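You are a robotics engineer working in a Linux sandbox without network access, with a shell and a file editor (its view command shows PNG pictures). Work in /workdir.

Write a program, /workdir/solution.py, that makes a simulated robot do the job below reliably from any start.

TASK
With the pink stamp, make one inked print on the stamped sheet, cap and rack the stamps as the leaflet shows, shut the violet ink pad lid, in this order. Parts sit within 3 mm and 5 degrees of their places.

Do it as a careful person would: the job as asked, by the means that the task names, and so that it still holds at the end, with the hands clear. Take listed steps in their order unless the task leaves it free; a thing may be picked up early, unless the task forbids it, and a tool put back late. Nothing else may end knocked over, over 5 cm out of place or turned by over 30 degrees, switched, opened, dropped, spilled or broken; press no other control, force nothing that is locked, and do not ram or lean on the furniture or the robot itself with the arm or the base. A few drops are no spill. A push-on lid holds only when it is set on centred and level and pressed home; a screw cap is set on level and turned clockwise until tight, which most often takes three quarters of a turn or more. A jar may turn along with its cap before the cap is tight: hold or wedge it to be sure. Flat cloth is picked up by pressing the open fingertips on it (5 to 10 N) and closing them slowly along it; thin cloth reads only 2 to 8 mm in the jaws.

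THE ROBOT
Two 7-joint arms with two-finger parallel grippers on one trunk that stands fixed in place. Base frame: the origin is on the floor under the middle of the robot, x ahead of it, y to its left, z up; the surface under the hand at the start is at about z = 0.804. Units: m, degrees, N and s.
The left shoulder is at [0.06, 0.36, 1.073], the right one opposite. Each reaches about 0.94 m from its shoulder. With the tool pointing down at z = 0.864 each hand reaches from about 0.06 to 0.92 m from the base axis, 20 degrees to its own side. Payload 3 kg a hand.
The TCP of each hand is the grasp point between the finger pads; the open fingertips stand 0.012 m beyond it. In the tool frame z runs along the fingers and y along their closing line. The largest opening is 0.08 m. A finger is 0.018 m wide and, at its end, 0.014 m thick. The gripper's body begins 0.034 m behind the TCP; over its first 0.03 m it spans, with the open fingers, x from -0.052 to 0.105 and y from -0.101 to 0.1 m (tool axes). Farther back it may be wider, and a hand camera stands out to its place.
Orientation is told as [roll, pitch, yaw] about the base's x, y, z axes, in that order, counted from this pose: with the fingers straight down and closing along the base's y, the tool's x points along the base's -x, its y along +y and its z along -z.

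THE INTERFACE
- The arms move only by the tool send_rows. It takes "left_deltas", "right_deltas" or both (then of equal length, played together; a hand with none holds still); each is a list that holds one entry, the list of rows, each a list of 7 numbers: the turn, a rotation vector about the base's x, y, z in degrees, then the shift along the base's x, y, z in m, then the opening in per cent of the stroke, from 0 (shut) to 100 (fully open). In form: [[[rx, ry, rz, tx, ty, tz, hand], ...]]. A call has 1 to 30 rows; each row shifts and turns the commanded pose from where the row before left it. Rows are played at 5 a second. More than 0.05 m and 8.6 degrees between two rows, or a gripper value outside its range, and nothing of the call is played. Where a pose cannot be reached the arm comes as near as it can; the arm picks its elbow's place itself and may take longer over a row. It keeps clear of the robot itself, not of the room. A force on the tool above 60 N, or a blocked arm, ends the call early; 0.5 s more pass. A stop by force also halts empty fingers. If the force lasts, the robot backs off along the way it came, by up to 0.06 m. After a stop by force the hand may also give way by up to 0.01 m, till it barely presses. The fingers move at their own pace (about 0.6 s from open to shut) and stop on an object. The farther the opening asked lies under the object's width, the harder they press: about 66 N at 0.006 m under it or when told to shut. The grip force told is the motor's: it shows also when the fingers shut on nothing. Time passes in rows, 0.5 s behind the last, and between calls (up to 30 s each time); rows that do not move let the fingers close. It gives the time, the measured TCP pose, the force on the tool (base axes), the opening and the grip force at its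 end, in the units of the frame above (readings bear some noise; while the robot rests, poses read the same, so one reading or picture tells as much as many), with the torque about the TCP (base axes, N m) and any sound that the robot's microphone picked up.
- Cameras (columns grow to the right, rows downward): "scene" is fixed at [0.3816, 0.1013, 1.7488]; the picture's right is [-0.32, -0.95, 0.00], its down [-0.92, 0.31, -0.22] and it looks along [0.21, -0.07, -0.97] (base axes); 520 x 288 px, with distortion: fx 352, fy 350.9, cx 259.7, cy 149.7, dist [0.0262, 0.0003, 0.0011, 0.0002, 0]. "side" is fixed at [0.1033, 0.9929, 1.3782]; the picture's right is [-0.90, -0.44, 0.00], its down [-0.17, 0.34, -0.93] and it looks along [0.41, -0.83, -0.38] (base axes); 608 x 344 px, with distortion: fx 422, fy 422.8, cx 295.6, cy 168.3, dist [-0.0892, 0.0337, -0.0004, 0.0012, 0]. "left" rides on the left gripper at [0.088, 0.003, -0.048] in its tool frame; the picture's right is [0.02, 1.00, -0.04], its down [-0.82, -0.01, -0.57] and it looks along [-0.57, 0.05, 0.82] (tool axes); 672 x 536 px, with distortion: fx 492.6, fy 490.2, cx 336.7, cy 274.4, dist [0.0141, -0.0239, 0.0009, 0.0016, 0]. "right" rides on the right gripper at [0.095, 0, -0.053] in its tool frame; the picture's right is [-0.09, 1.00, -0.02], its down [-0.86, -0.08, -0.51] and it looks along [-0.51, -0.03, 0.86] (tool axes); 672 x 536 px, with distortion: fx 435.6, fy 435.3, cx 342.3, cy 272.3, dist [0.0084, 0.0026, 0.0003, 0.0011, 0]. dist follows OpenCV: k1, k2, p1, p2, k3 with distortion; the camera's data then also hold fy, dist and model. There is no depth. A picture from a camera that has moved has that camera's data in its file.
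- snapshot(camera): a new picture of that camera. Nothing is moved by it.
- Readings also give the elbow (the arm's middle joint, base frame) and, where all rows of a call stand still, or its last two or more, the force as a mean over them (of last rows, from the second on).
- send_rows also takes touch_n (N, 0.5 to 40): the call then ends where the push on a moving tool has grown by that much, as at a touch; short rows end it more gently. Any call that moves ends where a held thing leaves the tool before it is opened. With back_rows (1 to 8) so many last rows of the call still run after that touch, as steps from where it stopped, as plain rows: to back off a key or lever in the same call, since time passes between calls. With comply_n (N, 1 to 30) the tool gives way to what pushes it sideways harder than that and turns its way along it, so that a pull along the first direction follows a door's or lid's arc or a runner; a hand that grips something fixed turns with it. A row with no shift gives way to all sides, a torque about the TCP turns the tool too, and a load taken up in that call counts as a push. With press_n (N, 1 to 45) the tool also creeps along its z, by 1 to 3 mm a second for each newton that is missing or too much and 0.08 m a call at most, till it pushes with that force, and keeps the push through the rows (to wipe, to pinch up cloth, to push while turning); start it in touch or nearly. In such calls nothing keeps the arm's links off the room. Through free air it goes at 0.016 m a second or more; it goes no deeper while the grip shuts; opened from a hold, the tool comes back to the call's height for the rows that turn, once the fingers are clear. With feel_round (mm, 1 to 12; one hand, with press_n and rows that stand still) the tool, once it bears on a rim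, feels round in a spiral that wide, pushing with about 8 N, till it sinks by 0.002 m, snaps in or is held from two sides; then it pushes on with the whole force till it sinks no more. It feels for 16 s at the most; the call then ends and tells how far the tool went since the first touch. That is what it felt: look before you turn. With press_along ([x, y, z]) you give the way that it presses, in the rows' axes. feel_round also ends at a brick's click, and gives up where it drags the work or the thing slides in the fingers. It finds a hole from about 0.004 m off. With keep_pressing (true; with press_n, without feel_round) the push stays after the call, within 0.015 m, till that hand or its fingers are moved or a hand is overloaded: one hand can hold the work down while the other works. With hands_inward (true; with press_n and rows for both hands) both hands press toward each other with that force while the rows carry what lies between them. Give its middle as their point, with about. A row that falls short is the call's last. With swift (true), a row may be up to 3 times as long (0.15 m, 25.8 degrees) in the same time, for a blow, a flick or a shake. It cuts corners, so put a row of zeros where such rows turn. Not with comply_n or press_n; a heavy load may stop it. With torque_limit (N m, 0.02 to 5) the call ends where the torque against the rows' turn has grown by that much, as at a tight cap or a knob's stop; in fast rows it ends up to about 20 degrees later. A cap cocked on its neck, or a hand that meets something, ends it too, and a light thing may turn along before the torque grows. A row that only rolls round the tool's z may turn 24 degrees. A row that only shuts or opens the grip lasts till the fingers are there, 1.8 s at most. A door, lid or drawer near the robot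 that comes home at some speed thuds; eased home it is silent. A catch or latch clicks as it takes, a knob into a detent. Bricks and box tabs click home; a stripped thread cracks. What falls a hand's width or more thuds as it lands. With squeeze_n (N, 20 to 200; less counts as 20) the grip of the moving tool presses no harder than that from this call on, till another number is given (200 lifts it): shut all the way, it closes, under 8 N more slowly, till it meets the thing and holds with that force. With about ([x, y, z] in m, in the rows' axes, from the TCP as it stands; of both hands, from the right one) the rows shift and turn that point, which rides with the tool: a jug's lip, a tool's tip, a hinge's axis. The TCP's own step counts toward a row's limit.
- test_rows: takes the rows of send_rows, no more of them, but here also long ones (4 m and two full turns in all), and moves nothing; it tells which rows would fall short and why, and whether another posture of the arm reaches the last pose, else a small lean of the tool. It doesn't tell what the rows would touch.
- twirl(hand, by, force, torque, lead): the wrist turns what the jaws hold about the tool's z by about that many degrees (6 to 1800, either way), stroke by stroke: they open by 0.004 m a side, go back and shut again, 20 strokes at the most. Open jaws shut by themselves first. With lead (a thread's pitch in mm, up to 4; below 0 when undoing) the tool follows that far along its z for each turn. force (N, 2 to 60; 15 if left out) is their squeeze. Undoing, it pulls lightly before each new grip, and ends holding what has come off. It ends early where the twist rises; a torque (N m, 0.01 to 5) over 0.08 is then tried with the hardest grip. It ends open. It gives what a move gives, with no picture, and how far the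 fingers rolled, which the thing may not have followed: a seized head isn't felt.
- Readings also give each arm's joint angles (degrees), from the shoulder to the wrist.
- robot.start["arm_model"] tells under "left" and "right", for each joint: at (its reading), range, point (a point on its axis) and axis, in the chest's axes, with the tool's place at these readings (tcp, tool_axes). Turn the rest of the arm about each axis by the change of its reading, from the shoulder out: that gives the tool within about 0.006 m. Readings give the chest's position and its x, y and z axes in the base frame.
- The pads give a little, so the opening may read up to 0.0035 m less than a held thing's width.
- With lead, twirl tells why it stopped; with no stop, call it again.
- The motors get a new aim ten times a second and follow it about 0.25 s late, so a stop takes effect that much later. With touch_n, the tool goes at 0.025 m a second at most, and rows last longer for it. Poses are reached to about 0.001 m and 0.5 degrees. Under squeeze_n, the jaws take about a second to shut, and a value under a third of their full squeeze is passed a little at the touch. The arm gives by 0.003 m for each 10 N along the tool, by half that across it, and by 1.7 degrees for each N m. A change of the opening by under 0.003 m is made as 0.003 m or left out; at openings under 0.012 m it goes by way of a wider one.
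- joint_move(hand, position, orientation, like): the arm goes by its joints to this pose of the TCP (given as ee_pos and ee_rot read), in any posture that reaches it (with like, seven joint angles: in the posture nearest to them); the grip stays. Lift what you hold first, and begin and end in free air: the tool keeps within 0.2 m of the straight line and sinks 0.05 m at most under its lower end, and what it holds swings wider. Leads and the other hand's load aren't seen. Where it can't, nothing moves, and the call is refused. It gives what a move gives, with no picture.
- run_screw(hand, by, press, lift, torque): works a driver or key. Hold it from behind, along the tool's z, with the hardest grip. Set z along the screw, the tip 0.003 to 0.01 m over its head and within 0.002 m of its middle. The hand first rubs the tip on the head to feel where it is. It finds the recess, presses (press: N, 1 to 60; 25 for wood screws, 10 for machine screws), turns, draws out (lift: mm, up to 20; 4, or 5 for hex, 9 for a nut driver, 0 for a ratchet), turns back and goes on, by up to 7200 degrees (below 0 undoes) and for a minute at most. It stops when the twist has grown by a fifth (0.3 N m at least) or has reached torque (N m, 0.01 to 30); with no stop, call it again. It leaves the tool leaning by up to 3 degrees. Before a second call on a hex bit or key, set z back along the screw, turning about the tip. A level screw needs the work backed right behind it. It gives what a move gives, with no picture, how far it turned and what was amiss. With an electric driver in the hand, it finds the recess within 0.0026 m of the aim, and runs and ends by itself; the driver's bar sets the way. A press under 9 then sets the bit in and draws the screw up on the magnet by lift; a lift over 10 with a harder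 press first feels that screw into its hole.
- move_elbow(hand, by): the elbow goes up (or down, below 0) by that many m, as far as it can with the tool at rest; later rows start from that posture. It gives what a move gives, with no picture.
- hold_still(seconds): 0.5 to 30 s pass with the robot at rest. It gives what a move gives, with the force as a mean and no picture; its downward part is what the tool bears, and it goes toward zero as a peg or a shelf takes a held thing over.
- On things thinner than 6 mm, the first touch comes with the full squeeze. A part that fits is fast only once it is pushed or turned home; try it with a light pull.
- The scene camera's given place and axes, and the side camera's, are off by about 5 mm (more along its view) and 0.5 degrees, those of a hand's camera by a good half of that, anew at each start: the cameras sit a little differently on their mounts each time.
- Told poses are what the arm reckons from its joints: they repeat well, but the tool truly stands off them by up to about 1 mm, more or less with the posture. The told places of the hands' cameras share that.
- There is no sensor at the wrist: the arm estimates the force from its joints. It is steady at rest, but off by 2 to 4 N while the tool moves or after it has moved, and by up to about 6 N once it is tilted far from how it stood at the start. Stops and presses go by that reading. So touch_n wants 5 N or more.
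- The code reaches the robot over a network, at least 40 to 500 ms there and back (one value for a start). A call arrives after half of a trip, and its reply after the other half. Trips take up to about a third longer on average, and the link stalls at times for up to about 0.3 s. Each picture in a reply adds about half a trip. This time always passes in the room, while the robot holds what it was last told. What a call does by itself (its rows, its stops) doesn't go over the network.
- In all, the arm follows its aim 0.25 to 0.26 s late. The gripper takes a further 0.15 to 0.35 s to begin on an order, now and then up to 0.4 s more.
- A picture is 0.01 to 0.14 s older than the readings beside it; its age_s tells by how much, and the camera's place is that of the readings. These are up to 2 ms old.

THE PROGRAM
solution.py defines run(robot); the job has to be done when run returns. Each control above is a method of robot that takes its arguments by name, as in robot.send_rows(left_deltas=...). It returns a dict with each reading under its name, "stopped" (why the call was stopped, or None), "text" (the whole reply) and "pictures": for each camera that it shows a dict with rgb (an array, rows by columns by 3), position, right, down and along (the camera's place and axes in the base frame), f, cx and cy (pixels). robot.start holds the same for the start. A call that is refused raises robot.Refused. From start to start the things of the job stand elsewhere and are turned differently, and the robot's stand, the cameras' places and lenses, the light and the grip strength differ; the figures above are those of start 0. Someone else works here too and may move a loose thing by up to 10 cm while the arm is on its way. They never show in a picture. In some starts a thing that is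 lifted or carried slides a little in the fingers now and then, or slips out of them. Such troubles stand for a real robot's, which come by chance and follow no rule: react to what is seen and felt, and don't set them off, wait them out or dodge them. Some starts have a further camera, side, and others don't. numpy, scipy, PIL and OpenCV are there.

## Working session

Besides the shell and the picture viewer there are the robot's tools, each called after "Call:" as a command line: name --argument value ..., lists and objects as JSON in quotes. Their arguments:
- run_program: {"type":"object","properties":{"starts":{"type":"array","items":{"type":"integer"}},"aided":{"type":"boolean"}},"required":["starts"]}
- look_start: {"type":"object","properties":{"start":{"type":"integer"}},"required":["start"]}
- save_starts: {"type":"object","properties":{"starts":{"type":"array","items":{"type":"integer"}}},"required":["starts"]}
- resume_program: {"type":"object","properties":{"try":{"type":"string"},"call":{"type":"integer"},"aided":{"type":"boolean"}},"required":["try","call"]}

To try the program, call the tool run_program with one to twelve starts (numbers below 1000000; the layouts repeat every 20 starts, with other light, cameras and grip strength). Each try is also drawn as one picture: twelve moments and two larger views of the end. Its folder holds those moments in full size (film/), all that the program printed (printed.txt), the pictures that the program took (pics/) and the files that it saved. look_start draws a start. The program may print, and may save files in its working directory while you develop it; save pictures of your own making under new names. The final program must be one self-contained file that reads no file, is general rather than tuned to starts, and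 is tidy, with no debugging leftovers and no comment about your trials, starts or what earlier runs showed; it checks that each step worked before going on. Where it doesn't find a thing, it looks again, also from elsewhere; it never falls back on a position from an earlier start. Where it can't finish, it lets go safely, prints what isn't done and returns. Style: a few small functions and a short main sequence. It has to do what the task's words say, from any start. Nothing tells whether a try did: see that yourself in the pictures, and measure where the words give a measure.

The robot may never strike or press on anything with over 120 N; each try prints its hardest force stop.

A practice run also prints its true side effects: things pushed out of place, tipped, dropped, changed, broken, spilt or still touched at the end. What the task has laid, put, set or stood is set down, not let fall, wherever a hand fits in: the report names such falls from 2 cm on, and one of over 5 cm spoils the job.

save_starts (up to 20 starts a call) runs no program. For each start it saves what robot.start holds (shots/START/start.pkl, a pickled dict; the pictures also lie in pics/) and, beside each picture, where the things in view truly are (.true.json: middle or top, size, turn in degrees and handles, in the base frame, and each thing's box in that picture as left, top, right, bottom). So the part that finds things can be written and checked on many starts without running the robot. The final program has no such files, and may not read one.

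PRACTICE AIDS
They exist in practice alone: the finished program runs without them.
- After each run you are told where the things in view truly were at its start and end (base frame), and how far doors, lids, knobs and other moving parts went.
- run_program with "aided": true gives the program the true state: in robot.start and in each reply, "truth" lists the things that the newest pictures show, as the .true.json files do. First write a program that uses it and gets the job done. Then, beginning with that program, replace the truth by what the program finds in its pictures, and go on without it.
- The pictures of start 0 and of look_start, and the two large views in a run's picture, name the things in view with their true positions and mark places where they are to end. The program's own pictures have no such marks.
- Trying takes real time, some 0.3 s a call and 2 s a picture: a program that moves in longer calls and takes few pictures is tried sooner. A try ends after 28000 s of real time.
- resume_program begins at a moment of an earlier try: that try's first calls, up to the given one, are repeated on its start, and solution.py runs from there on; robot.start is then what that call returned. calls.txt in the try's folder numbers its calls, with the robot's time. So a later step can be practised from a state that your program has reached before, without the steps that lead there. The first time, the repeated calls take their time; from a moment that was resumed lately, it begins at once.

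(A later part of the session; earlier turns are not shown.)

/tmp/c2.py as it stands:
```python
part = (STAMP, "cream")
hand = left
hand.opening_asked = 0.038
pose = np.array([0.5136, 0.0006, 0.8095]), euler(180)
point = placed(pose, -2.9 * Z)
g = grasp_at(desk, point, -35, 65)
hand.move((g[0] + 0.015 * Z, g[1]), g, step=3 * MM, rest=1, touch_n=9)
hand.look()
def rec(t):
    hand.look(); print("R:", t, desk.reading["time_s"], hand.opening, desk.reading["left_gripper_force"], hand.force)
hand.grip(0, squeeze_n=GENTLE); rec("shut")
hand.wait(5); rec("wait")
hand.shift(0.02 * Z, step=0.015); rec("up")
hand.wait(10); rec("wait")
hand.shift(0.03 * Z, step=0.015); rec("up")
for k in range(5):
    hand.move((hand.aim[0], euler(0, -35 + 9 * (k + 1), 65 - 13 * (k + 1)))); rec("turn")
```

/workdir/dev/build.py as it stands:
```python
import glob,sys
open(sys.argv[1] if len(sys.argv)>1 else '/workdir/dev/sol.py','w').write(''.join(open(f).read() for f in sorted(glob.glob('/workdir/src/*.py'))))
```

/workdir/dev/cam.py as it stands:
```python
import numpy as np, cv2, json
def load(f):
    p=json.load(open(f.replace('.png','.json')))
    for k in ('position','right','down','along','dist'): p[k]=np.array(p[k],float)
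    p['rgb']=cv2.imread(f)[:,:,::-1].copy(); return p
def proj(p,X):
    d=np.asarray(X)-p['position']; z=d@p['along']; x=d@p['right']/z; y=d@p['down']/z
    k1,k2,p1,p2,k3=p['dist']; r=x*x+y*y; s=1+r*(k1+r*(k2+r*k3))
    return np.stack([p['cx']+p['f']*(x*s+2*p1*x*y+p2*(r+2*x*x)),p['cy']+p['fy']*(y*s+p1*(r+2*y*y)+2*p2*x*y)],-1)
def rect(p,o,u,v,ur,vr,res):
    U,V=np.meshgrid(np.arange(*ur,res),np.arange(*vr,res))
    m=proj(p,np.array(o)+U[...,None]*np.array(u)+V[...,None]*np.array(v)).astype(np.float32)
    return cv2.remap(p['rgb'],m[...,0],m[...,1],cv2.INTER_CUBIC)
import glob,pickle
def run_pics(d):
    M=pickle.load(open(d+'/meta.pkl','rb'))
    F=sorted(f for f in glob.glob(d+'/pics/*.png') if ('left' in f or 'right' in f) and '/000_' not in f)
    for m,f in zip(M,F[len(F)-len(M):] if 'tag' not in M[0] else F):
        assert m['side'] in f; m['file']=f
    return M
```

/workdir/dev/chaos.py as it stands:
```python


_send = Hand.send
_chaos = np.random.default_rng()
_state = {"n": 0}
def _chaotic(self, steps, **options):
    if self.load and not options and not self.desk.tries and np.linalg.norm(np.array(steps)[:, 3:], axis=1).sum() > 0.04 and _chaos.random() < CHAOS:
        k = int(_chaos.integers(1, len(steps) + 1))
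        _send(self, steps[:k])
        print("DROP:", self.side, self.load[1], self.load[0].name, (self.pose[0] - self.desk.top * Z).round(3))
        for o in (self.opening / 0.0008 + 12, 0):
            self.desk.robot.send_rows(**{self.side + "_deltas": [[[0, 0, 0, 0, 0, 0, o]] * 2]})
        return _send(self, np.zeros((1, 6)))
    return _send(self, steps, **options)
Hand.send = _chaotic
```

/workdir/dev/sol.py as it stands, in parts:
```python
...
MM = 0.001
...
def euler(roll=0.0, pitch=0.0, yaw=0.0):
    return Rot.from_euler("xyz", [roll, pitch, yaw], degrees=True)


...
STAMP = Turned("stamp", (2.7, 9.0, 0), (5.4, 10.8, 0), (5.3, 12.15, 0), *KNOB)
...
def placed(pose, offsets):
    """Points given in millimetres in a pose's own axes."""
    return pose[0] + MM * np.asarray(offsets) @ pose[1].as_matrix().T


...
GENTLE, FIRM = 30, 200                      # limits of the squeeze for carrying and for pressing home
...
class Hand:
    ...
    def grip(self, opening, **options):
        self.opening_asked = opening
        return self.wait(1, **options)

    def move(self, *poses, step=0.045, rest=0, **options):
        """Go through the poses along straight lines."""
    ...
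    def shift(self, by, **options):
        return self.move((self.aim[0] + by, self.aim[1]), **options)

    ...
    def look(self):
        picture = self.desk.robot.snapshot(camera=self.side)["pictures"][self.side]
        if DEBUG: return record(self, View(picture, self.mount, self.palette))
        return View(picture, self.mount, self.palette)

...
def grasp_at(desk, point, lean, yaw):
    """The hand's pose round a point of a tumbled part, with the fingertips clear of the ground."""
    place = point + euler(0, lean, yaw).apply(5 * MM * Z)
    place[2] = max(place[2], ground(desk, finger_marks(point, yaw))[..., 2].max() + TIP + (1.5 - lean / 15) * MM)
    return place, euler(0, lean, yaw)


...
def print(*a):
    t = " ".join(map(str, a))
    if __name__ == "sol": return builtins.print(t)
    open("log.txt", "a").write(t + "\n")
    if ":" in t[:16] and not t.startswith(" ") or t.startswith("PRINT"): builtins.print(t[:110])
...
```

Call:
resume_program --try "runs/031_start139" --call 396

```text
start 139: the program crashed; ended at 671 s after 3 calls; force stops 0; side effects: the hand isn't clear of stamp cream; picture: runs/032_start139/film.png
truly, at the start (base frame, m): pink stamp middle [0.683, 0.008, 0.81], turned -77.0 degrees; stamped sheet middle [0.625, -0.279, 0.794], its own corners [[0.557, -0.152, 0.796], [0.499, -0.356, 0.794], [0.696, -0.409, 0.797], [0.75, -0.201, 0.794]], 100% lying open; wooden stamp stand middle [0.781, 0.053, 0.806], turned -117.0 degrees; teal stamp middle [0.722, 0.138, 0.81], turned 60.0 degrees; cream stamp middle [0.712, 0.065, 0.81], turned 84.0 degrees; pink stamp cap middle [0.646, 0.118, 0.799], turned -97.0 degrees; teal stamp cap middle [0.616, 0.064, 0.799], turned -110.0 degrees; cream stamp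 cap middle [0.673, 0.179, 0.799], turned -101.0 degrees; violet ink pad lid middle [0.734, -0.088, 0.81], turned to 160.1 degrees (shut 0.0, open 178.0); violet ink pad middle [0.677, -0.104, 0.799], turned -74.0 degrees; blank white sheet middle [0.765, 0.38, 0.794], its own corners [[0.711, 0.497, 0.796], [0.673, 0.29, 0.797], [0.818, 0.263, 0.794], [0.856, 0.47, 0.794]], 100% lying open
truly, at the end (base frame, m): pink stamp middle [0.814, 0.09, 0.828], turned -62.0 degrees; stamped sheet middle [0.625, -0.279, 0.794], its own corners [[0.557, -0.152, 0.796], [0.499, -0.356, 0.794], [0.696, -0.409, 0.797], [0.75, -0.201, 0.794]], 100% lying open; wooden stamp stand middle [0.782, 0.053, 0.806], turned -117.0 degrees; teal stamp middle [0.793, 0.047, 0.828], turned 154.0 degrees; cream stamp middle [0.514, -0.001, 0.81], turned -104.0 degrees; pink stamp cap middle [0.814, 0.09, 0.814], turned 10.0 degrees; teal stamp cap middle [0.793, 0.047, 0.814], turned -155.0 degrees; cream stamp cap middle [0.673, 0.179, 0.799], turned -101.0 degrees; violet ink pad lid middle [0.734, -0.087, 0.809], turned to 160.6 degrees (shut 0.0, open 178.0); violet ink pad middle [0.678, -0.104, 0.799], turned -74.0 degrees; stamp stand leaflet middle [0.943, -0.013, 0.923], turned -108.0 degrees
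truly, parts that move: violet ink pad lid turns from 0 (shut) to 178 (open) degrees: 160.1 at the start, 160.1 to 160.6 on the way, 160.6 at the end; red ink pad lid turns from 0 (shut) to 178 (open) degrees: -0 at the start, -0 to -0 on the way, -0 at the end
Traceback (most recent call last):
  File "solution.py", line 1511, in run
    h.mount, h.palette = hs[h.side]
                         ~~^^^^^^^^
KeyError: 'right'
```

```bash
cd /workdir && sed -i 's/h.mount, h.palette = hs\[h.side\]/h.mount, h.palette = hs.get(h.side, (h.mount, None))/' dev/resume.py && python dev/resume.py 031_start139 7 /tmp/c2.py
```

```text
call 25 46.4 s snapshot
```

Call:
resume_program --try "runs/031_start139" --call 396

```text
start 139: the program ran to its end; ended at 689 s after 25 calls; force stops 0; side effects: stamp cream is still touched; picture: runs/033_start139/film.png
truly, at the start (base frame, m): pink stamp middle [0.683, 0.008, 0.81], turned -77.0 degrees; stamped sheet middle [0.625, -0.279, 0.794], its own corners [[0.557, -0.152, 0.796], [0.499, -0.356, 0.794], [0.696, -0.409, 0.797], [0.75, -0.201, 0.794]], 100% lying open; wooden stamp stand middle [0.781, 0.053, 0.806], turned -117.0 degrees; teal stamp middle [0.722, 0.138, 0.81], turned 60.0 degrees; cream stamp middle [0.712, 0.065, 0.81], turned 84.0 degrees; pink stamp cap middle [0.646, 0.118, 0.799], turned -97.0 degrees; teal stamp cap middle [0.616, 0.064, 0.799], turned -110.0 degrees; cream stamp cap middle [0.673, 0.179, 0.799], turned -101.0 degrees; violet ink pad lid middle [0.734, -0.088, 0.81], turned to 160.1 degrees (shut 0.0, open 178.0); violet ink pad middle [0.677, -0.104, 0.799], turned -74.0 degrees; blank white sheet middle [0.765, 0.38, 0.794], its own corners [[0.711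, 0.497, 0.796], [0.673, 0.29, 0.797], [0.818, 0.263, 0.794], [0.856, 0.47, 0.794]], 100% lying open
truly, at the end (base frame, m): pink stamp middle [0.814, 0.09, 0.828], turned -62.0 degrees; stamped sheet middle [0.625, -0.279, 0.794], its own corners [[0.557, -0.152, 0.796], [0.499, -0.356, 0.794], [0.696, -0.409, 0.797], [0.75, -0.201, 0.794]], 100% lying open; wooden stamp stand middle [0.782, 0.053, 0.806], turned -117.0 degrees; teal stamp middle [0.793, 0.047, 0.828], turned 154.0 degrees; cream stamp middle [0.508, -0.002, 0.861], turned -164.0 degrees; cream stamp cap middle [0.673, 0.179, 0.799], turned -101.0 degrees; violet ink pad lid middle [0.734, -0.087, 0.809], turned to 160.6 degrees (shut 0.0, open 178.0); violet ink pad middle [0.678, -0.104, 0.799], turned -74.0 degrees; stamp stand leaflet middle [0.943, -0.013, 0.923], turned -108.0 degrees
truly, parts that move: violet ink pad lid turns from 0 (shut) to 178 (open) degrees: 160.1 at the start, 160.1 to 160.6 on the way, 160.6 at the end
R: shut 675.8 0.0229 30.1 [-1.7  1.3 -1.2]
R: wait 677.5 0.0229 30.6 [-1.7  1.2 -1.1]
R: up 678.7 0.0229 30.6 [-1.4 -0.2 -0.3]
R: wait 681.5 0.0229 30.0 [-1.8 -0.4 -0.6]
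R: up 682.9 0.0229 29.6 [-0.1  0.  -2.1]
R: turn 684.2 0.0229 30.6 [-0.1  1.  -0.4]
R: turn 685.3 0.0229 30.6 [-1.4 -0.6 -1.7]
R: turn 686.6 0.0229 30.3 [ 0.3 -1.  -0.9]
R: turn 687.8 0.0229 30.8 [-1.8  1.3 -0.7]
R: turn 688.9 0.0229 30.0 [ 0.5  1.1 -2.3]
```

```bash
cd /workdir && cat > /tmp/c2.py <<'E'
part = (STAMP, "cream")
hand = left
hand.opening_asked = 0.038
pose = np.array([0.5136, 0.0006, 0.8095]), euler(180)
point = placed(pose, -2.9 * Z)
g = grasp_at(desk, point, -35, 65)
hand.move((g[0] + 0.015 * Z, g[1]), g, step=3 * MM, rest=1, touch_n=9)
def rec(t):
    hand.look(); print("R:", t, desk.reading["time_s"], hand.opening, desk.reading["left_gripper_force"], desk.reading["left_joint angles"])
hand.grip(0, squeeze_n=GENTLE)
hand.shift(0.055 * Z, step=0.015, rest=1); rec("up")
a = hand.aim
for k in range(5):
    hand.move((np.array([0.551, 0.0126, 0.883]), euler(0, 10, 0)), rest=2); rec("there")
    hand.move(a, rest=2); rec("back")
E
python dev/resume.py 031_start139 7 /tmp/c2.py
```

```text
call 25 46.4 s snapshot
```

Call:
resume_program --try "runs/031_start139" --call 396

```text
start 139: the program ran to its end; ended at 709 s after 27 calls; force stops 0; side effects: stamp cream is still touched; picture: runs/034_start139/film.png
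truly, at the start (base frame, m): pink stamp middle [0.683, 0.008, 0.81], turned -77.0 degrees; stamped sheet middle [0.625, -0.279, 0.794], its own corners [[0.557, -0.152, 0.796], [0.499, -0.356, 0.794], [0.696, -0.409, 0.797], [0.75, -0.201, 0.794]], 100% lying open; wooden stamp stand middle [0.781, 0.053, 0.806], turned -117.0 degrees; teal stamp middle [0.722, 0.138, 0.81], turned 60.0 degrees; cream stamp middle [0.712, 0.065, 0.81], turned 84.0 degrees; pink stamp cap middle [0.646, 0.118, 0.799], turned -97.0 degrees; teal stamp cap middle [0.616, 0.064, 0.799], turned -110.0 degrees; cream stamp cap middle [0.673, 0.179, 0.799], turned -101.0 degrees; violet ink pad lid middle [0.734, -0.088, 0.81], turned to 160.1 degrees (shut 0.0, open 178.0); violet ink pad middle [0.677, -0.104, 0.799], turned -74.0 degrees; blank white sheet middle [0.765, 0.38, 0.794], its own corners [[0.711, 0.497, 0.796], [0.673, 0.29, 0.797], [0.818, 0.263, 0.794], [0.856, 0.47, 0.794]], 100% lying open
truly, at the end (base frame, m): pink stamp middle [0.814, 0.09, 0.828], turned -62.0 degrees; stamped sheet middle [0.625, -0.279, 0.794], its own corners [[0.557, -0.152, 0.796], [0.499, -0.356, 0.794], [0.696, -0.409, 0.797], [0.75, -0.201, 0.794]], 100% lying open; wooden stamp stand middle [0.782, 0.053, 0.806], turned -117.0 degrees; teal stamp middle [0.793, 0.047, 0.828], turned 154.0 degrees; cream stamp middle [0.513, -0.001, 0.865], turned -103.0 degrees; pink stamp cap middle [0.814, 0.09, 0.814], turned 10.0 degrees; teal stamp cap middle [0.793, 0.047, 0.814], turned -155.0 degrees; cream stamp cap middle [0.673, 0.179, 0.799], turned -101.0 degrees; violet ink pad lid middle [0.734, -0.087, 0.809], turned to 160.6 degrees (shut 0.0, open 178.0); violet ink pad middle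 [0.678, -0.104, 0.799], turned -74.0 degrees; stamp stand leaflet middle [0.943, -0.013, 0.923], turned -108.0 degrees
truly, parts that move: violet ink pad lid turns from 0 (shut) to 178 (open) degrees: 160.1 at the start, 160.1 to 160.6 on the way, 160.6 at the end
R: up 677.0 0.0229 30.1 [98.5, 47.0, -56.7, 111.4, 7.0, 53.9, 107.1]
R: there 680.2 0.0229 30.3 [58.0, 29.8, -26.3, 107.9, 22.6, 55.7, 19.1]
R: back 683.4 0.0229 30.8 [98.1, 46.5, -56.2, 111.5, 6.1, 53.6, 107.7]
R: there 686.5 0.0229 30.0 [57.5, 29.7, -25.7, 107.9, 22.1, 55.7, 19.3]
R: back 689.6 0.0229 30.8 [97.9, 46.2, -55.9, 111.6, 5.7, 53.4, 108.0]
R: there 692.8 0.0229 29.9 [57.2, 29.5, -25.4, 108.1, 21.8, 55.4, 19.6]
R: back 696.0 0.0229 30.6 [98.2, 46.5, -56.3, 111.6, 6.3, 53.5, 107.7]
R: there 699.1 0.0229 30.3 [57.5, 29.7, -25.8, 107.8, 22.1, 55.7, 19.4]
R: back 702.3 0.0229 30.3 [97.6, 45.8, -55.6, 111.7, 5.3, 53.3, 108.2]
R: there 705.4 0.0229 29.8 [56.9, 29.6, -25.1, 107.9, 21.5, 55.6, 19.8]
R: back 708.6 0.0229 30.1 [98.0, 46.4, -56.1, 111.6, 5.9, 53.5, 107.7]
```

```bash
cd /workdir && python dev/build.py solution.py && (echo "CHAOS = 0.16"; cat dev/chaos.py) >> solution.py && python -c "import solution" && echo ok
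```

```text
ok
```

Call:
run_program --starts '[129,130,131,132,133,134]'

```text
start 129: the program ran to its end; ended at 1428 s after 733 calls; force stops 0; side effects: none; picture: runs/035_start129/film.png
truly, at the start (base frame, m): pink stamp middle [0.644, -0.058, 0.816], turned -80.0 degrees; stamped sheet middle [0.616, -0.345, 0.801], its own corners [[0.541, -0.222, 0.803], [0.495, -0.43, 0.8], [0.695, -0.472, 0.804], [0.737, -0.261, 0.8]], 100% lying open; wooden stamp stand middle [0.742, -0.047, 0.812], turned -107.0 degrees; teal stamp middle [0.698, 0.07, 0.816], turned 66.0 degrees; cream stamp middle [0.688, 0.019, 0.816], turned 91.0 degrees; pink stamp cap middle [0.614, 0.055, 0.805], turned -100.0 degrees; teal stamp cap middle [0.6, -0.014, 0.805], turned -104.0 degrees; cream stamp cap middle [0.634, 0.128, 0.805], turned -94.0 degrees; violet ink pad lid middle [0.65, -0.175, 0.813], turned to 165.9 degrees (shut 0.0, open 178.0); violet ink pad middle [0.593, -0.157, 0.805], turned -109.0 degrees; blank white sheet middle [0.717, 0.321, 0.801], its own corners [[0.657, 0.434, 0.803], [0.631, 0.226, 0.804], [0.777, 0.207, 0.8], [0.803, 0.416, 0.8]], 100% lying open
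truly, at the end (base frame, m): pink stamp middle [0.768, -0.005, 0.834], turned 161.0 degrees; stamped sheet middle [0.616, -0.345, 0.801], its own corners [[0.541, -0.222, 0.803], [0.495, -0.43, 0.8], [0.695, -0.472, 0.804], [0.737, -0.261, 0.8]], 100% lying open; wooden stamp stand middle [0.742, -0.047, 0.812], turned -107.0 degrees; teal stamp middle [0.754, -0.051, 0.834], turned 60.0 degrees; cream stamp middle [0.74, -0.097, 0.834], turned 132.0 degrees; pink stamp cap middle [0.768, -0.005, 0.82], turned 81.0 degrees; teal stamp cap middle [0.754, -0.051, 0.82], turned 10.0 degrees; cream stamp cap middle [0.74, -0.097, 0.82], turned 3.0 degrees; violet ink pad lid middle [0.598, -0.162, 0.812], turned to -0.0 degrees (shut 0.0, open 178.0); blank white sheet middle [0.717, 0.321, 0.801], its own corners [[0.657, 0.434, 0.803], [0.631, 0.226, 0.804], [0.777, 0.207, 0.8], [0.803, 0.416, 0.8]], 100% lying open; violet ink pad middle [0.598, -0.163, 0.805], turned -109.0 degrees; yellow slip middle [0.733, 0.551, 0.801], its own corners [[0.7, 0.636, 0.803], [0.664, 0.492, 0.8], [0.765, 0.467, 0.804], [0.801, 0.61, 0.8]], 100% lying open; red ink pad lid middle [0.855, 0.307, 0.812], turned to -0.0 degrees (shut 0.0, open 178.0); red ink pad middle [0.854, 0.306, 0.805], turned -137.0 degrees; sponge middle [0.972, 0.239, 0.817]; desk lamp middle [0.948, 0.533, 1.028], turned -100.0 degrees
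truly, parts that move: violet ink pad lid turns from 0 (shut) to 178 (open) degrees: 165.9 at the start, -0 to 172.5 on the way, -0 at the end; red ink pad lid turns from 0 (shut) to 178 (open) degrees: -0 at the start, -0 to -0 on the way, -0 at the end
DROP: right pink stamp [ 0.592 -0.157  0.095]
make_print: the right hand lost what it held
make_print: the fingers met something on their way down
PRINT 0.152
DROP: left pink cap [0.615 0.054 0.038]
cap_stamp: the left hand lost what it held
cap_stamp: the cap does not click on
DROP: right pink capped stamp [ 0.537 -0.141  0.159]
rack_stamp: the right hand lost what it held
DROP: left teal cap [ 0.604 -0.014  0.026]
cap_stamp: the left hand lost what it held
DROP: right cream stamp [0.687 0.019 0.055]
cap_stamp: the right hand lost what it held

start 130: the program ran to its end; ended at 1132 s after 622 calls; force stops 0; side effects: none; picture: runs/035_start130/film.png
truly, at the start (base frame, m): pink stamp middle [0.683, -0.079, 0.813], turned -55.0 degrees; stamped sheet middle [0.778, -0.352, 0.797], its own corners [[0.658, -0.273, 0.799], [0.704, -0.48, 0.797], [0.903, -0.433, 0.8], [0.852, -0.225, 0.797]], 100% lying open; wooden stamp stand middle [0.783, -0.032, 0.809], turned -67.0 degrees; teal stamp middle [0.655, 0.052, 0.813], turned 94.0 degrees; cream stamp middle [0.693, 0.01, 0.813], turned 108.0 degrees; pink stamp cap middle [0.607, 0.009, 0.802], turned -75.0 degrees; teal stamp cap middle [0.607, -0.067, 0.802], turned -76.0 degrees; cream stamp cap middle [0.611, 0.099, 0.802], turned -77.0 degrees; violet ink pad lid middle [0.791, -0.193, 0.812], turned to 161.2 degrees (shut 0.0, open 178.0); blank white sheet middle [0.589, 0.294, 0.797], its own corners [[0.486, 0.371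, 0.8], [0.551, 0.172, 0.801], [0.691, 0.217, 0.797], [0.627, 0.417, 0.797]], 100% lying open; red ink pad lid middle [0.724, 0.343, 0.809], turned to -0.0 degrees (shut 0.0, open 178.0); violet ink pad middle [0.732, -0.192, 0.802], turned -91.0 degrees; red ink pad middle [0.725, 0.343, 0.802], turned -21.0 degrees; yellow slip middle [0.506, 0.51, 0.797], its own corners [[0.44, 0.573, 0.8], [0.468, 0.427, 0.797], [0.571, 0.447, 0.8], [0.543, 0.593, 0.797]], 100% lying open
truly, at the end (base frame, m): pink stamp middle [0.776, 0.017, 0.831], turned -60.0 degrees; stamped sheet middle [0.778, -0.352, 0.797], its own corners [[0.658, -0.273, 0.799], [0.704, -0.48, 0.797], [0.903, -0.433, 0.8], [0.852, -0.225, 0.797]], 100% lying open; wooden stamp stand middle [0.783, -0.032, 0.809], turned -67.0 degrees; teal stamp middle [0.794, -0.027, 0.831], turned 78.0 degrees; cream stamp middle [0.813, -0.071, 0.831], turned 94.0 degrees; pink stamp cap middle [0.776, 0.017, 0.817], turned -119.0 degrees; teal stamp cap middle [0.794, -0.027, 0.817], turned -29.0 degrees; cream stamp cap middle [0.813, -0.071, 0.817], turned -103.0 degrees; violet ink pad lid middle [0.742, -0.193, 0.809], turned to -0.0 degrees (shut 0.0, open 178.0); blank white sheet middle [0.589, 0.294, 0.797], its own corners [[0.486, 0.371, 0.8], [0.551, 0.172, 0.801], [0.691, 0.217, 0.797], [0.627, 0.417, 0.797]], 100% lying open; yellow slip middle [0.506, 0.51, 0.797], its own corners [[0.44, 0.573, 0.8], [0.468, 0.427, 0.797], [0.571, 0.447, 0.8], [0.543, 0.593, 0.797]], 100% lying open; violet ink pad middle [0.743, -0.194, 0.802], turned -91.0 degrees; red ink pad lid middle [0.724, 0.343, 0.809], turned to -0.0 degrees (shut 0.0, open 178.0); red ink pad middle [0.725, 0.343, 0.802], turned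 -21.0 degrees; desk lamp middle [0.709, 0.584, 1.025], turned -75.0 degrees; sponge middle [0.89, 0.375, 0.813]
truly, parts that move: violet ink pad lid turns from 0 (shut) to 178 (open) degrees: 161.2 at the start, -0 to 166.5 on the way, -0 at the end; red ink pad lid turns from 0 (shut) to 178 (open) degrees: -0 at the start, -0 to -0 on the way, -0 at the end; desk lamp switch slides from 0 (shut) to 2 (open) mm: -0 at the start, -0 to -0 on the way, -0 at the end
make_print: the pink stamp is no longer under the hand
PRINT 0.169
DROP: left pink cap [0.576 0.042 0.161]
cap_stamp: the left hand lost what it held
DROP: right teal capped stamp [ 0.792 -0.024  0.095]
rack_stamp: the right hand lost what it held
DROP: right cream stamp [ 0.62  -0.27   0.106]
cap_stamp: the right hand lost what it held
DROP: right cream capped stamp [ 0.812 -0.068  0.097]
rack_stamp: the right hand lost what it held

start 131: the program ran to its end; ended at 1003 s after 549 calls; force stops 0; side effects: none; picture: runs/035_start131/film.png
truly, at the start (base frame, m): pink stamp middle [0.642, -0.035, 0.824], turned -63.0 degrees; stamped sheet middle [0.616, -0.339, 0.808], its own corners [[0.537, -0.218, 0.81], [0.497, -0.427, 0.808], [0.699, -0.463, 0.811], [0.733, -0.251, 0.808]], 100% lying open; wooden stamp stand middle [0.736, -0.037, 0.82], turned -103.0 degrees; teal stamp middle [0.676, 0.066, 0.824], turned 67.0 degrees; cream stamp middle [0.67, 0.014, 0.824], turned 81.0 degrees; pink stamp cap middle [0.58, 0.063, 0.813], turned -83.0 degrees; teal stamp cap middle [0.579, -0.019, 0.813], turned -103.0 degrees; cream stamp cap middle [0.638, 0.131, 0.813], turned -104.0 degrees; violet ink pad lid middle [0.654, -0.176, 0.814], turned to 178.0 degrees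 (shut 0.0, open 178.0); blank white sheet middle [0.696, 0.33, 0.808], its own corners [[0.632, 0.441, 0.811], [0.612, 0.232, 0.811], [0.76, 0.218, 0.808], [0.779, 0.427, 0.808]], 100% lying open; red ink pad lid middle [0.848, 0.313, 0.82], turned to -0.0 degrees (shut 0.0, open 178.0); red ink pad middle [0.848, 0.312, 0.813], turned -113.0 degrees; violet ink pad middle [0.601, -0.148, 0.813], turned -119.0 degrees; stamp stand leaflet middle [0.917, -0.061, 0.933], turned -94.0 degrees; sponge middle [1.018, 0.267, 0.824]
truly, at the end (base frame, m): pink stamp middle [0.759, 0.007, 0.842], turned -61.0 degrees; stamped sheet middle [0.616, -0.339, 0.808], its own corners [[0.537, -0.218, 0.81], [0.497, -0.427, 0.808], [0.699, -0.463, 0.811], [0.734, -0.251, 0.808]], 100% lying open; wooden stamp stand middle [0.736, -0.037, 0.82], turned -103.0 degrees; teal stamp middle [0.749, -0.04, 0.842], turned 66.0 degrees; cream stamp middle [0.738, -0.086, 0.842], turned 104.0 degrees; pink stamp cap middle [0.759, 0.007, 0.828], turned -7.0 degrees; teal stamp cap middle [0.749, -0.04, 0.828], turned 171.0 degrees; cream stamp cap middle [0.738, -0.086, 0.828], turned 15.0 degrees; violet ink pad lid middle [0.603, -0.151, 0.82], turned to -0.0 degrees (shut 0.0, open 178.0); blank white sheet middle [0.696, 0.33, 0.808], its own corners [[0.632, 0.441, 0.811], [0.612, 0.232, 0.811], [0.76, 0.218, 0.808], [0.779, 0.427, 0.808]], 100% lying open; violet ink pad middle [0.602, -0.152, 0.813], turned -120.0 degrees; yellow slip middle [0.704, 0.561, 0.808], its own corners [[0.669, 0.644, 0.811], [0.637, 0.5, 0.808], [0.74, 0.478, 0.811], [0.771, 0.622, 0.808]], 100% lying open; red ink pad lid middle [0.848, 0.313, 0.82], turned to -0.0 degrees (shut 0.0, open 178.0);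 red ink pad middle [0.848, 0.312, 0.813], turned -113.0 degrees; desk lamp middle [0.921, 0.549, 1.036], turned -98.0 degrees; desk lamp switch middle [0.985, 0.493, 0.83], slid to -0.0 (shut 0.0, open 0.002)
truly, parts that move: violet ink pad lid turns from 0 (shut) to 178 (open) degrees: 178 at the start, -0 to 178 on the way, -0 at the end; red ink pad lid turns from 0 (shut) to 178 (open) degrees: -0 at the start, -0 to -0 on the way, -0 at the end; desk lamp switch slides from 0 (shut) to 2 (open) mm: -0 at the start, -0 to -0 on the way, -0 at the end
DROP: right pink stamp [ 0.641 -0.035  0.044]
make_print: the right hand lost what it held
PRINT 0.143
cap_stamp: the teal stamp is no longer under the hand
DROP: left teal capped stamp [ 0.716 -0.014  0.11 ]
rack_stamp: the left hand lost what it held
DROP: right cream stamp [ 0.544 -0.199  0.159]
cap_stamp: the right hand lost what it held

start 132: the program ran to its end; ended at 1418 s after 561 calls; force stops 0; side effects: stamp pink on the floor; picture: runs/035_start132/film.png
truly, at the start (base frame, m): pink stamp middle [0.637, -0.038, 0.816], turned -60.0 degrees; stamped sheet middle [0.647, -0.33, 0.8], its own corners [[0.554, -0.22, 0.802], [0.539, -0.432, 0.8], [0.743, -0.444, 0.803], [0.753, -0.229, 0.8]], 100% lying open; wooden stamp stand middle [0.724, 0.007, 0.812], turned -100.0 degrees; teal stamp middle [0.647, 0.074, 0.816], turned 79.0 degrees; cream stamp middle [0.658, 0.017, 0.816], turned 90.0 degrees; pink stamp cap middle [0.569, 0.056, 0.805], turned -80.0 degrees; teal stamp cap middle [0.57, -0.029, 0.805], turned -91.0 degrees; cream stamp cap middle [0.608, 0.128, 0.805], turned -95.0 degrees; violet ink pad lid middle [0.704, -0.209, 0.816], turned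 to 159.7 degrees (shut 0.0, open 178.0); blank white sheet middle [0.649, 0.343, 0.8], its own corners [[0.572, 0.446, 0.803], [0.577, 0.237, 0.803], [0.725, 0.24, 0.8], [0.72, 0.45, 0.8]], 100% lying open; violet ink pad middle [0.679, -0.155, 0.805], turned -156.0 degrees
truly, at the end (base frame, m): pink stamp middle [-0.358, -0.64, 0.016], turned -89.0 degrees; stamped sheet middle [0.647, -0.33, 0.8], its own corners [[0.554, -0.22, 0.802], [0.539, -0.432, 0.8], [0.743, -0.444, 0.803], [0.753, -0.229, 0.8]], 100% lying open; wooden stamp stand middle [0.724, 0.007, 0.812], turned -100.0 degrees; teal stamp middle [0.647, 0.074, 0.816], turned 79.0 degrees; cream stamp middle [0.658, 0.017, 0.816], turned 90.0 degrees; pink stamp cap middle [0.569, 0.056, 0.805], turned -80.0 degrees; teal stamp cap middle [0.57, -0.029, 0.805], turned -91.0 degrees; cream stamp cap middle [0.608, 0.128, 0.805], turned -95.0 degrees; violet ink pad lid middle [0.704, -0.208, 0.816], turned to 160.1 degrees (shut 0.0, open 178.0); blank white sheet middle [0.649, 0.343, 0.8], its own corners [[0.572, 0.446, 0.803], [0.577, 0.237, 0.803], [0.725, 0.24, 0.8], [0.72, 0.45, 0.8]], 100% lying open; yellow slip middle [0.63, 0.574, 0.8], its own corners [[0.585, 0.652, 0.803], [0.571, 0.505, 0.8], [0.675, 0.495, 0.803], [0.69, 0.642, 0.8]], 100% lying open; red ink pad lid middle [0.788, 0.344, 0.812], turned to -0.0 degrees (shut 0.0, open 178.0); red ink pad middle [0.788, 0.342, 0.805], turned -115.0 degrees; violet ink pad middle [0.679, -0.155, 0.805], turned -157.0 degrees; desk lamp middle [0.846, 0.587, 1.028], turned -92.0 degrees; desk lamp switch middle [0.917, 0.539, 0.822], slid to -0.0 (shut 0.0, open 0.002)
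truly, parts that move: violet ink pad lid turns from 0 (shut) to 178 (open) degrees: 159.7 at the start, 159.7 to 160.1 on the way, 160.1 at the end; red ink pad lid turns from 0 (shut) to 178 (open) degrees: -0 at the start, -0 to -0 on the way, -0 at the end; desk lamp switch slides from 0 (shut) to 2 (open) mm: -0 at the start, -0 to -0 on the way, -0 at the end
DROP: right pink stamp [ 0.365 -0.625  0.19 ]
make_print: the right hand lost what it held
make_print: cannot find the pink stamp
make_print: cannot find the pink stamp
make_print: cannot find the pink stamp
make_print: cannot find the pink stamp
make_print: cannot find the pink stamp
make_print: cannot find the pink stamp
make_print: cannot find the pink stamp
make_print: cannot find the pink stamp
make_print: cannot find the pink stamp
make_print: cannot find the pink stamp
make_print: cannot find the pink stamp
make_print: cannot find the pink stamp
make_print: cannot find the pink stamp
make_print: cannot find the pink stamp
not done: make_print
not done: cap_stamp pink
not done: rack_stamp pink
not done: cap_stamp teal
not done: rack_stamp teal
not done: cap_stamp cream
not done: rack_stamp cream
not done: shut_lid
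not done: rack_stamp pink
not done: rack_stamp teal
not done: rack_stamp cream

start 133: the program ran to its end; ended at 834 s after 497 calls; force stops 0; side effects: none; picture: runs/035_start133/film.png
truly, at the start (base frame, m): pink stamp middle [0.624, -0.156, 0.824], turned -77.0 degrees; stamped sheet middle [0.579, -0.451, 0.809], its own corners [[0.506, -0.326, 0.811], [0.455, -0.532, 0.809], [0.654, -0.579, 0.812], [0.701, -0.369, 0.809]], 100% lying open; wooden stamp stand middle [0.722, -0.142, 0.82], turned -106.0 degrees; teal stamp middle [0.644, -0.042, 0.824], turned 75.0 degrees; cream stamp middle [0.652, -0.108, 0.824], turned 90.0 degrees; pink stamp cap middle [0.587, -0.046, 0.814], turned -97.0 degrees; teal stamp cap middle [0.561, -0.141, 0.814], turned -95.0 degrees; cream stamp cap middle [0.601, 0.001, 0.814], turned -95.0 degrees; violet ink pad lid middle [0.608, -0.273, 0.82], turned to 169.6 degrees (shut 0.0, open 178.0); violet ink pad middle [0.559, -0.239, 0.814], turned -126.0 degrees; stamp stand leaflet middle [0.871, -0.283, 0.939], turned -107.0 degrees; blank white sheet middle [0.696, 0.212, 0.809], its own corners [[0.639, 0.327, 0.811], [0.608, 0.12, 0.812], [0.754, 0.098, 0.809], [0.785, 0.305, 0.809]], 100% lying open
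truly, at the end (base frame, m): pink stamp middle [0.747, -0.099, 0.843], turned -63.0 degrees; stamped sheet middle [0.579, -0.451, 0.809], its own corners [[0.507, -0.326, 0.811], [0.455, -0.532, 0.809], [0.654, -0.579, 0.812], [0.701, -0.369, 0.809]], 100% lying open; wooden stamp stand middle [0.722, -0.142, 0.82], turned -106.0 degrees; teal stamp middle [0.733, -0.146, 0.843], turned -169.0 degrees; cream stamp middle [0.72, -0.192, 0.843], turned 131.0 degrees; pink stamp cap middle [0.747, -0.099, 0.829], turned -16.0 degrees; teal stamp cap middle [0.733, -0.146, 0.829], turned -7.0 degrees; cream stamp cap middle [0.72, -0.192, 0.829], turned -7.0 degrees; violet ink pad lid middle [0.563, -0.238, 0.82], turned to -0.0 degrees (shut 0.0, open 178.0); violet ink pad middle [0.562, -0.239, 0.814], turned -127.0 degrees; yellow slip middle [0.718, 0.443, 0.809], its own corners [[0.687, 0.528, 0.811], [0.648, 0.386, 0.809], [0.749, 0.358, 0.812], [0.789, 0.5, 0.809]], 100% lying open; blank white sheet middle [0.696, 0.212, 0.809], its own corners [[0.639, 0.327, 0.811], [0.608, 0.12, 0.812], [0.754, 0.098, 0.809], [0.785, 0.305, 0.809]], 100% lying open; red ink pad lid middle [0.833, 0.189, 0.82], turned to -0.0 degrees (shut 0.0, open 178.0); red ink pad middle [0.832, 0.189, 0.814], turned -152.0 degrees; desk lamp middle [0.933, 0.419, 1.036], turned -102.0 degrees; stamp stand leaflet middle [0.871, -0.283, 0.939], turned -107.0 degrees
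truly, parts that move: violet ink pad lid turns from 0 (shut) to 178 (open) degrees: 169.6 at the start, -0 to 174 on the way, -0 at the end; red ink pad lid turns from 0 (shut) to 178 (open) degrees: -0 at the start, -0 to -0 on the way, -0 at the end; desk lamp switch slides from 0 (shut) to 2 (open) mm: -0 at the start, -0 to -0 on the way, -0 at the end
PRINT 0.156
cap_stamp: the teal stamp is no longer under the hand
cap_stamp: the right hand lost what it held
cap_stamp: the right hand lost what it held
cap_stamp: the right hand lost what it held

start 134: the program ran to its end; ended at 1484 s after 689 calls; force stops 0; side effects: none; picture: runs/035_start134/film.png
truly, at the start (base frame, m): pink stamp middle [0.574, -0.033, 0.821], turned -64.0 degrees; stamped sheet middle [0.615, -0.32, 0.805], its own corners [[0.512, -0.22, 0.807], [0.518, -0.432, 0.805], [0.723, -0.423, 0.809], [0.711, -0.209, 0.805]], 100% lying open; wooden stamp stand middle [0.659, 0.01, 0.817], turned -78.0 degrees; teal stamp middle [0.582, 0.107, 0.821], turned 84.0 degrees; cream stamp middle [0.582, 0.015, 0.821], turned 97.0 degrees; pink stamp cap middle [0.514, 0.066, 0.81], turned -84.0 degrees; teal stamp cap middle [0.515, -0.003, 0.81], turned -86.0 degrees; cream stamp cap middle [0.518, 0.117, 0.81], turned -88.0 degrees; violet ink pad lid middle [0.634, -0.137, 0.816], turned to 169.6 degrees (shut 0.0, open 178.0); blank white sheet middle [0.55, 0.35, 0.805], its own corners [[0.464, 0.445, 0.808], [0.489, 0.237, 0.809], [0.636, 0.255, 0.805], [0.61, 0.463, 0.805]], 100% lying open; red ink pad lid middle [0.68, 0.357, 0.817], turned to -0.0 degrees (shut 0.0, open 178.0); red ink pad middle [0.68, 0.356, 0.81], turned -89.0 degrees; violet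 ink pad middle [0.575, -0.148, 0.81], turned -80.0 degrees; stamp stand leaflet middle [0.839, -0.077, 0.931], turned -82.0 degrees; sponge middle [0.849, 0.311, 0.821]; yellow slip middle [0.509, 0.578, 0.805], its own corners [[0.456, 0.651, 0.808], [0.456, 0.503, 0.805], [0.561, 0.504, 0.809], [0.561, 0.652, 0.805]], 100% lying open
truly, at the end (base frame, m): pink stamp middle [0.662, 0.059, 0.839], turned -82.0 degrees; stamped sheet middle [0.615, -0.32, 0.805], its own corners [[0.512, -0.22, 0.808], [0.518, -0.432, 0.805], [0.723, -0.423, 0.809], [0.711, -0.209, 0.805]], 100% lying open; wooden stamp stand middle [0.66, 0.01, 0.817], turned -78.0 degrees; teal stamp middle [0.672, 0.013, 0.839], turned -154.0 degrees; cream stamp middle [0.682, -0.034, 0.839], turned 15.0 degrees; pink stamp cap middle [0.662, 0.059, 0.825], turned -7.0 degrees; teal stamp cap middle [0.672, 0.013, 0.825], turned -178.0 degrees; cream stamp cap middle [0.682, -0.034, 0.825], turned -27.0 degrees; violet ink pad lid middle [0.58, -0.149, 0.817], turned to -0.0 degrees (shut 0.0, open 178.0); blank white sheet middle [0.55, 0.35, 0.805], its own corners [[0.464, 0.445, 0.808], [0.489, 0.237, 0.809], [0.636, 0.255, 0.805], [0.61, 0.463, 0.805]], 100% lying open; violet ink pad middle [0.581, -0.15, 0.81], turned -80.0 degrees; yellow slip middle [0.509, 0.578, 0.805], its own corners [[0.456, 0.651, 0.808], [0.456, 0.503, 0.805], [0.561, 0.504, 0.809], [0.561, 0.652, 0.805]], 100% lying open; red ink pad lid middle [0.68, 0.357, 0.817], turned to -0.0 degrees (shut 0.0, open 178.0); red ink pad middle [0.68, 0.356, 0.81], turned -89.0 degrees; stamp stand leaflet middle [0.839, -0.077, 0.931], turned -82.0 degrees
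truly, parts that move: violet ink pad lid turns from 0 (shut) to 178 (open) degrees: 169.6 at the start, -0 to 174.7 on the way, -0 at the end; red ink pad lid turns from 0 (shut) to 178 (open) degrees: -0 at the start, -0 to -0 on the way, -0 at the end
DROP: right pink stamp [ 0.639 -0.362  0.096]
make_print: the right hand lost what it held
PRINT 0.082
DROP: left pink cap [0.456 0.043 0.159]
cap_stamp: the left hand lost what it held
DROP: left teal stamp [0.451 0.28  0.106]
cap_stamp: the left hand lost what it held
cap_stamp: the left hand lost what it held
cap_stamp: the right hand lost what it held
DROP: right cream stamp [ 0.456 -0.107  0.161]
cap_stamp: the right hand lost what it held
cap_stamp: the right hand lost what it held
```

```bash
cd /workdir && grep -v "^      look" runs/035_start132/log.txt | cut -c1-170 | sed -n 1,40p
```

```text
      t 28.4 right [0.4691, -0.0497, 0.8126] 0.0204 [-1.9, -0.4, 1.9] ['stopped in row 16 (right hand): the force on the tool changed by as much as was asked; the']
      t 31.3 right [0.4688, -0.0498, 0.8125] 0.0204 [-2.5, -1.2, 0.7] ['stopped in row 5 (right hand): the force on the tool changed by as much as was asked; the ']
   calibrated [ 2.6 -4.6 -6.6  2.9 -0.4 -0.2] 552 1384
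      t 65.7 left [0.4711, 0.0495, 0.8122] 0.0201 [-1.6, 2.4, 2.5] ['stopped in row 17 (left hand): the force on the tool changed by as much as was asked; the ']
      t 68.5 left [0.4708, 0.0496, 0.8123] 0.0201 [-1.1, 3.2, 1.7] ['stopped in row 5 (left hand): the force on the tool changed by as much as was asked; the c']
   calibrated [ 0.1 -1.  -1.  -0.8 -1.5 -0.7] 169 1088
tops [0.8002 0.8   ]
   stand 6 0.73
   pad 0.61 0.0925547257065773 0.06878498196601868
   sides [np.float64(0.25), np.float64(0.4)]
   blank [  0   0 708] 82.0
   seed pink stamp [0.67, 0.34, 0.28, 0.14, 0.14]
   seed teal stamp [0.63, 0.35, 0.12, 0.12]
   seed cream stamp [0.68, 0.37, 0.22, 0.14]
   seed teal cap [0.71, 0.71, 0.46, 0.45]
   gape 0.21
   seed cream cap [0.78, 0.77, 0.43, 0.22]
   gape 0.19
   seed pink cap [0.79, 0.74, 0.66, 0.44, 0.2]
   gape 0.17
   seed pink stamp [0.83, 0.27, 0.16, 0.15, 0.14, 0.13]
pick right pink stamp [ 0.6362 -0.038   0.818 ] [ 0. -7. 15.]
      near 12 [ 0.6356 -0.0381  0.8175] s 0.82 
       free 0.2 0.52
      load 13 [ 0.6366 -0.0377  0.8772] s 0.52 [ -0.4   0.4 -15.9] [ 7.4 -0.1] o16.0
       free 0.2 0.53
      load 14 [ 0.6816 -0.1568  0.8789] s 0.53 [ -1.    0.3 -15.5] [ 7.4 -0.1] o16.0
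      pad 14 [ 0.6929 -0.1811  0.8102] s 0.70 
       free 0.5 0.58
      load 15 [ 0.6815 -0.1544  0.8368] s 0.58 [ -0.7   0.3 -15.9] [ 7.4 -0.1] o16.0
   dab 2.9 [ 0.4 -0.2 -0.3]
   dab 4.6 [ 0.7 -0.2 -0.4]
   dab 5.9 [ 0.7 -0.  -0.3]
   dab 7.5 [ 1.2  0.2 -0.3]
   dab 9.2 [ 1.3  0.3 -0.3]
   dab 13.1 [ 1.4  0.3 -0.3]
       free 2.1 0.54
      load 16 [ 0.4502 -0.6193  0.8787] s 0.54 [ -0.8   0.  -15.5] [ 7.4 -0.1] o16.0
DROP: right pink stamp [ 0.365 -0.625  0.19 ]
make_print: the right hand lost what it held
```

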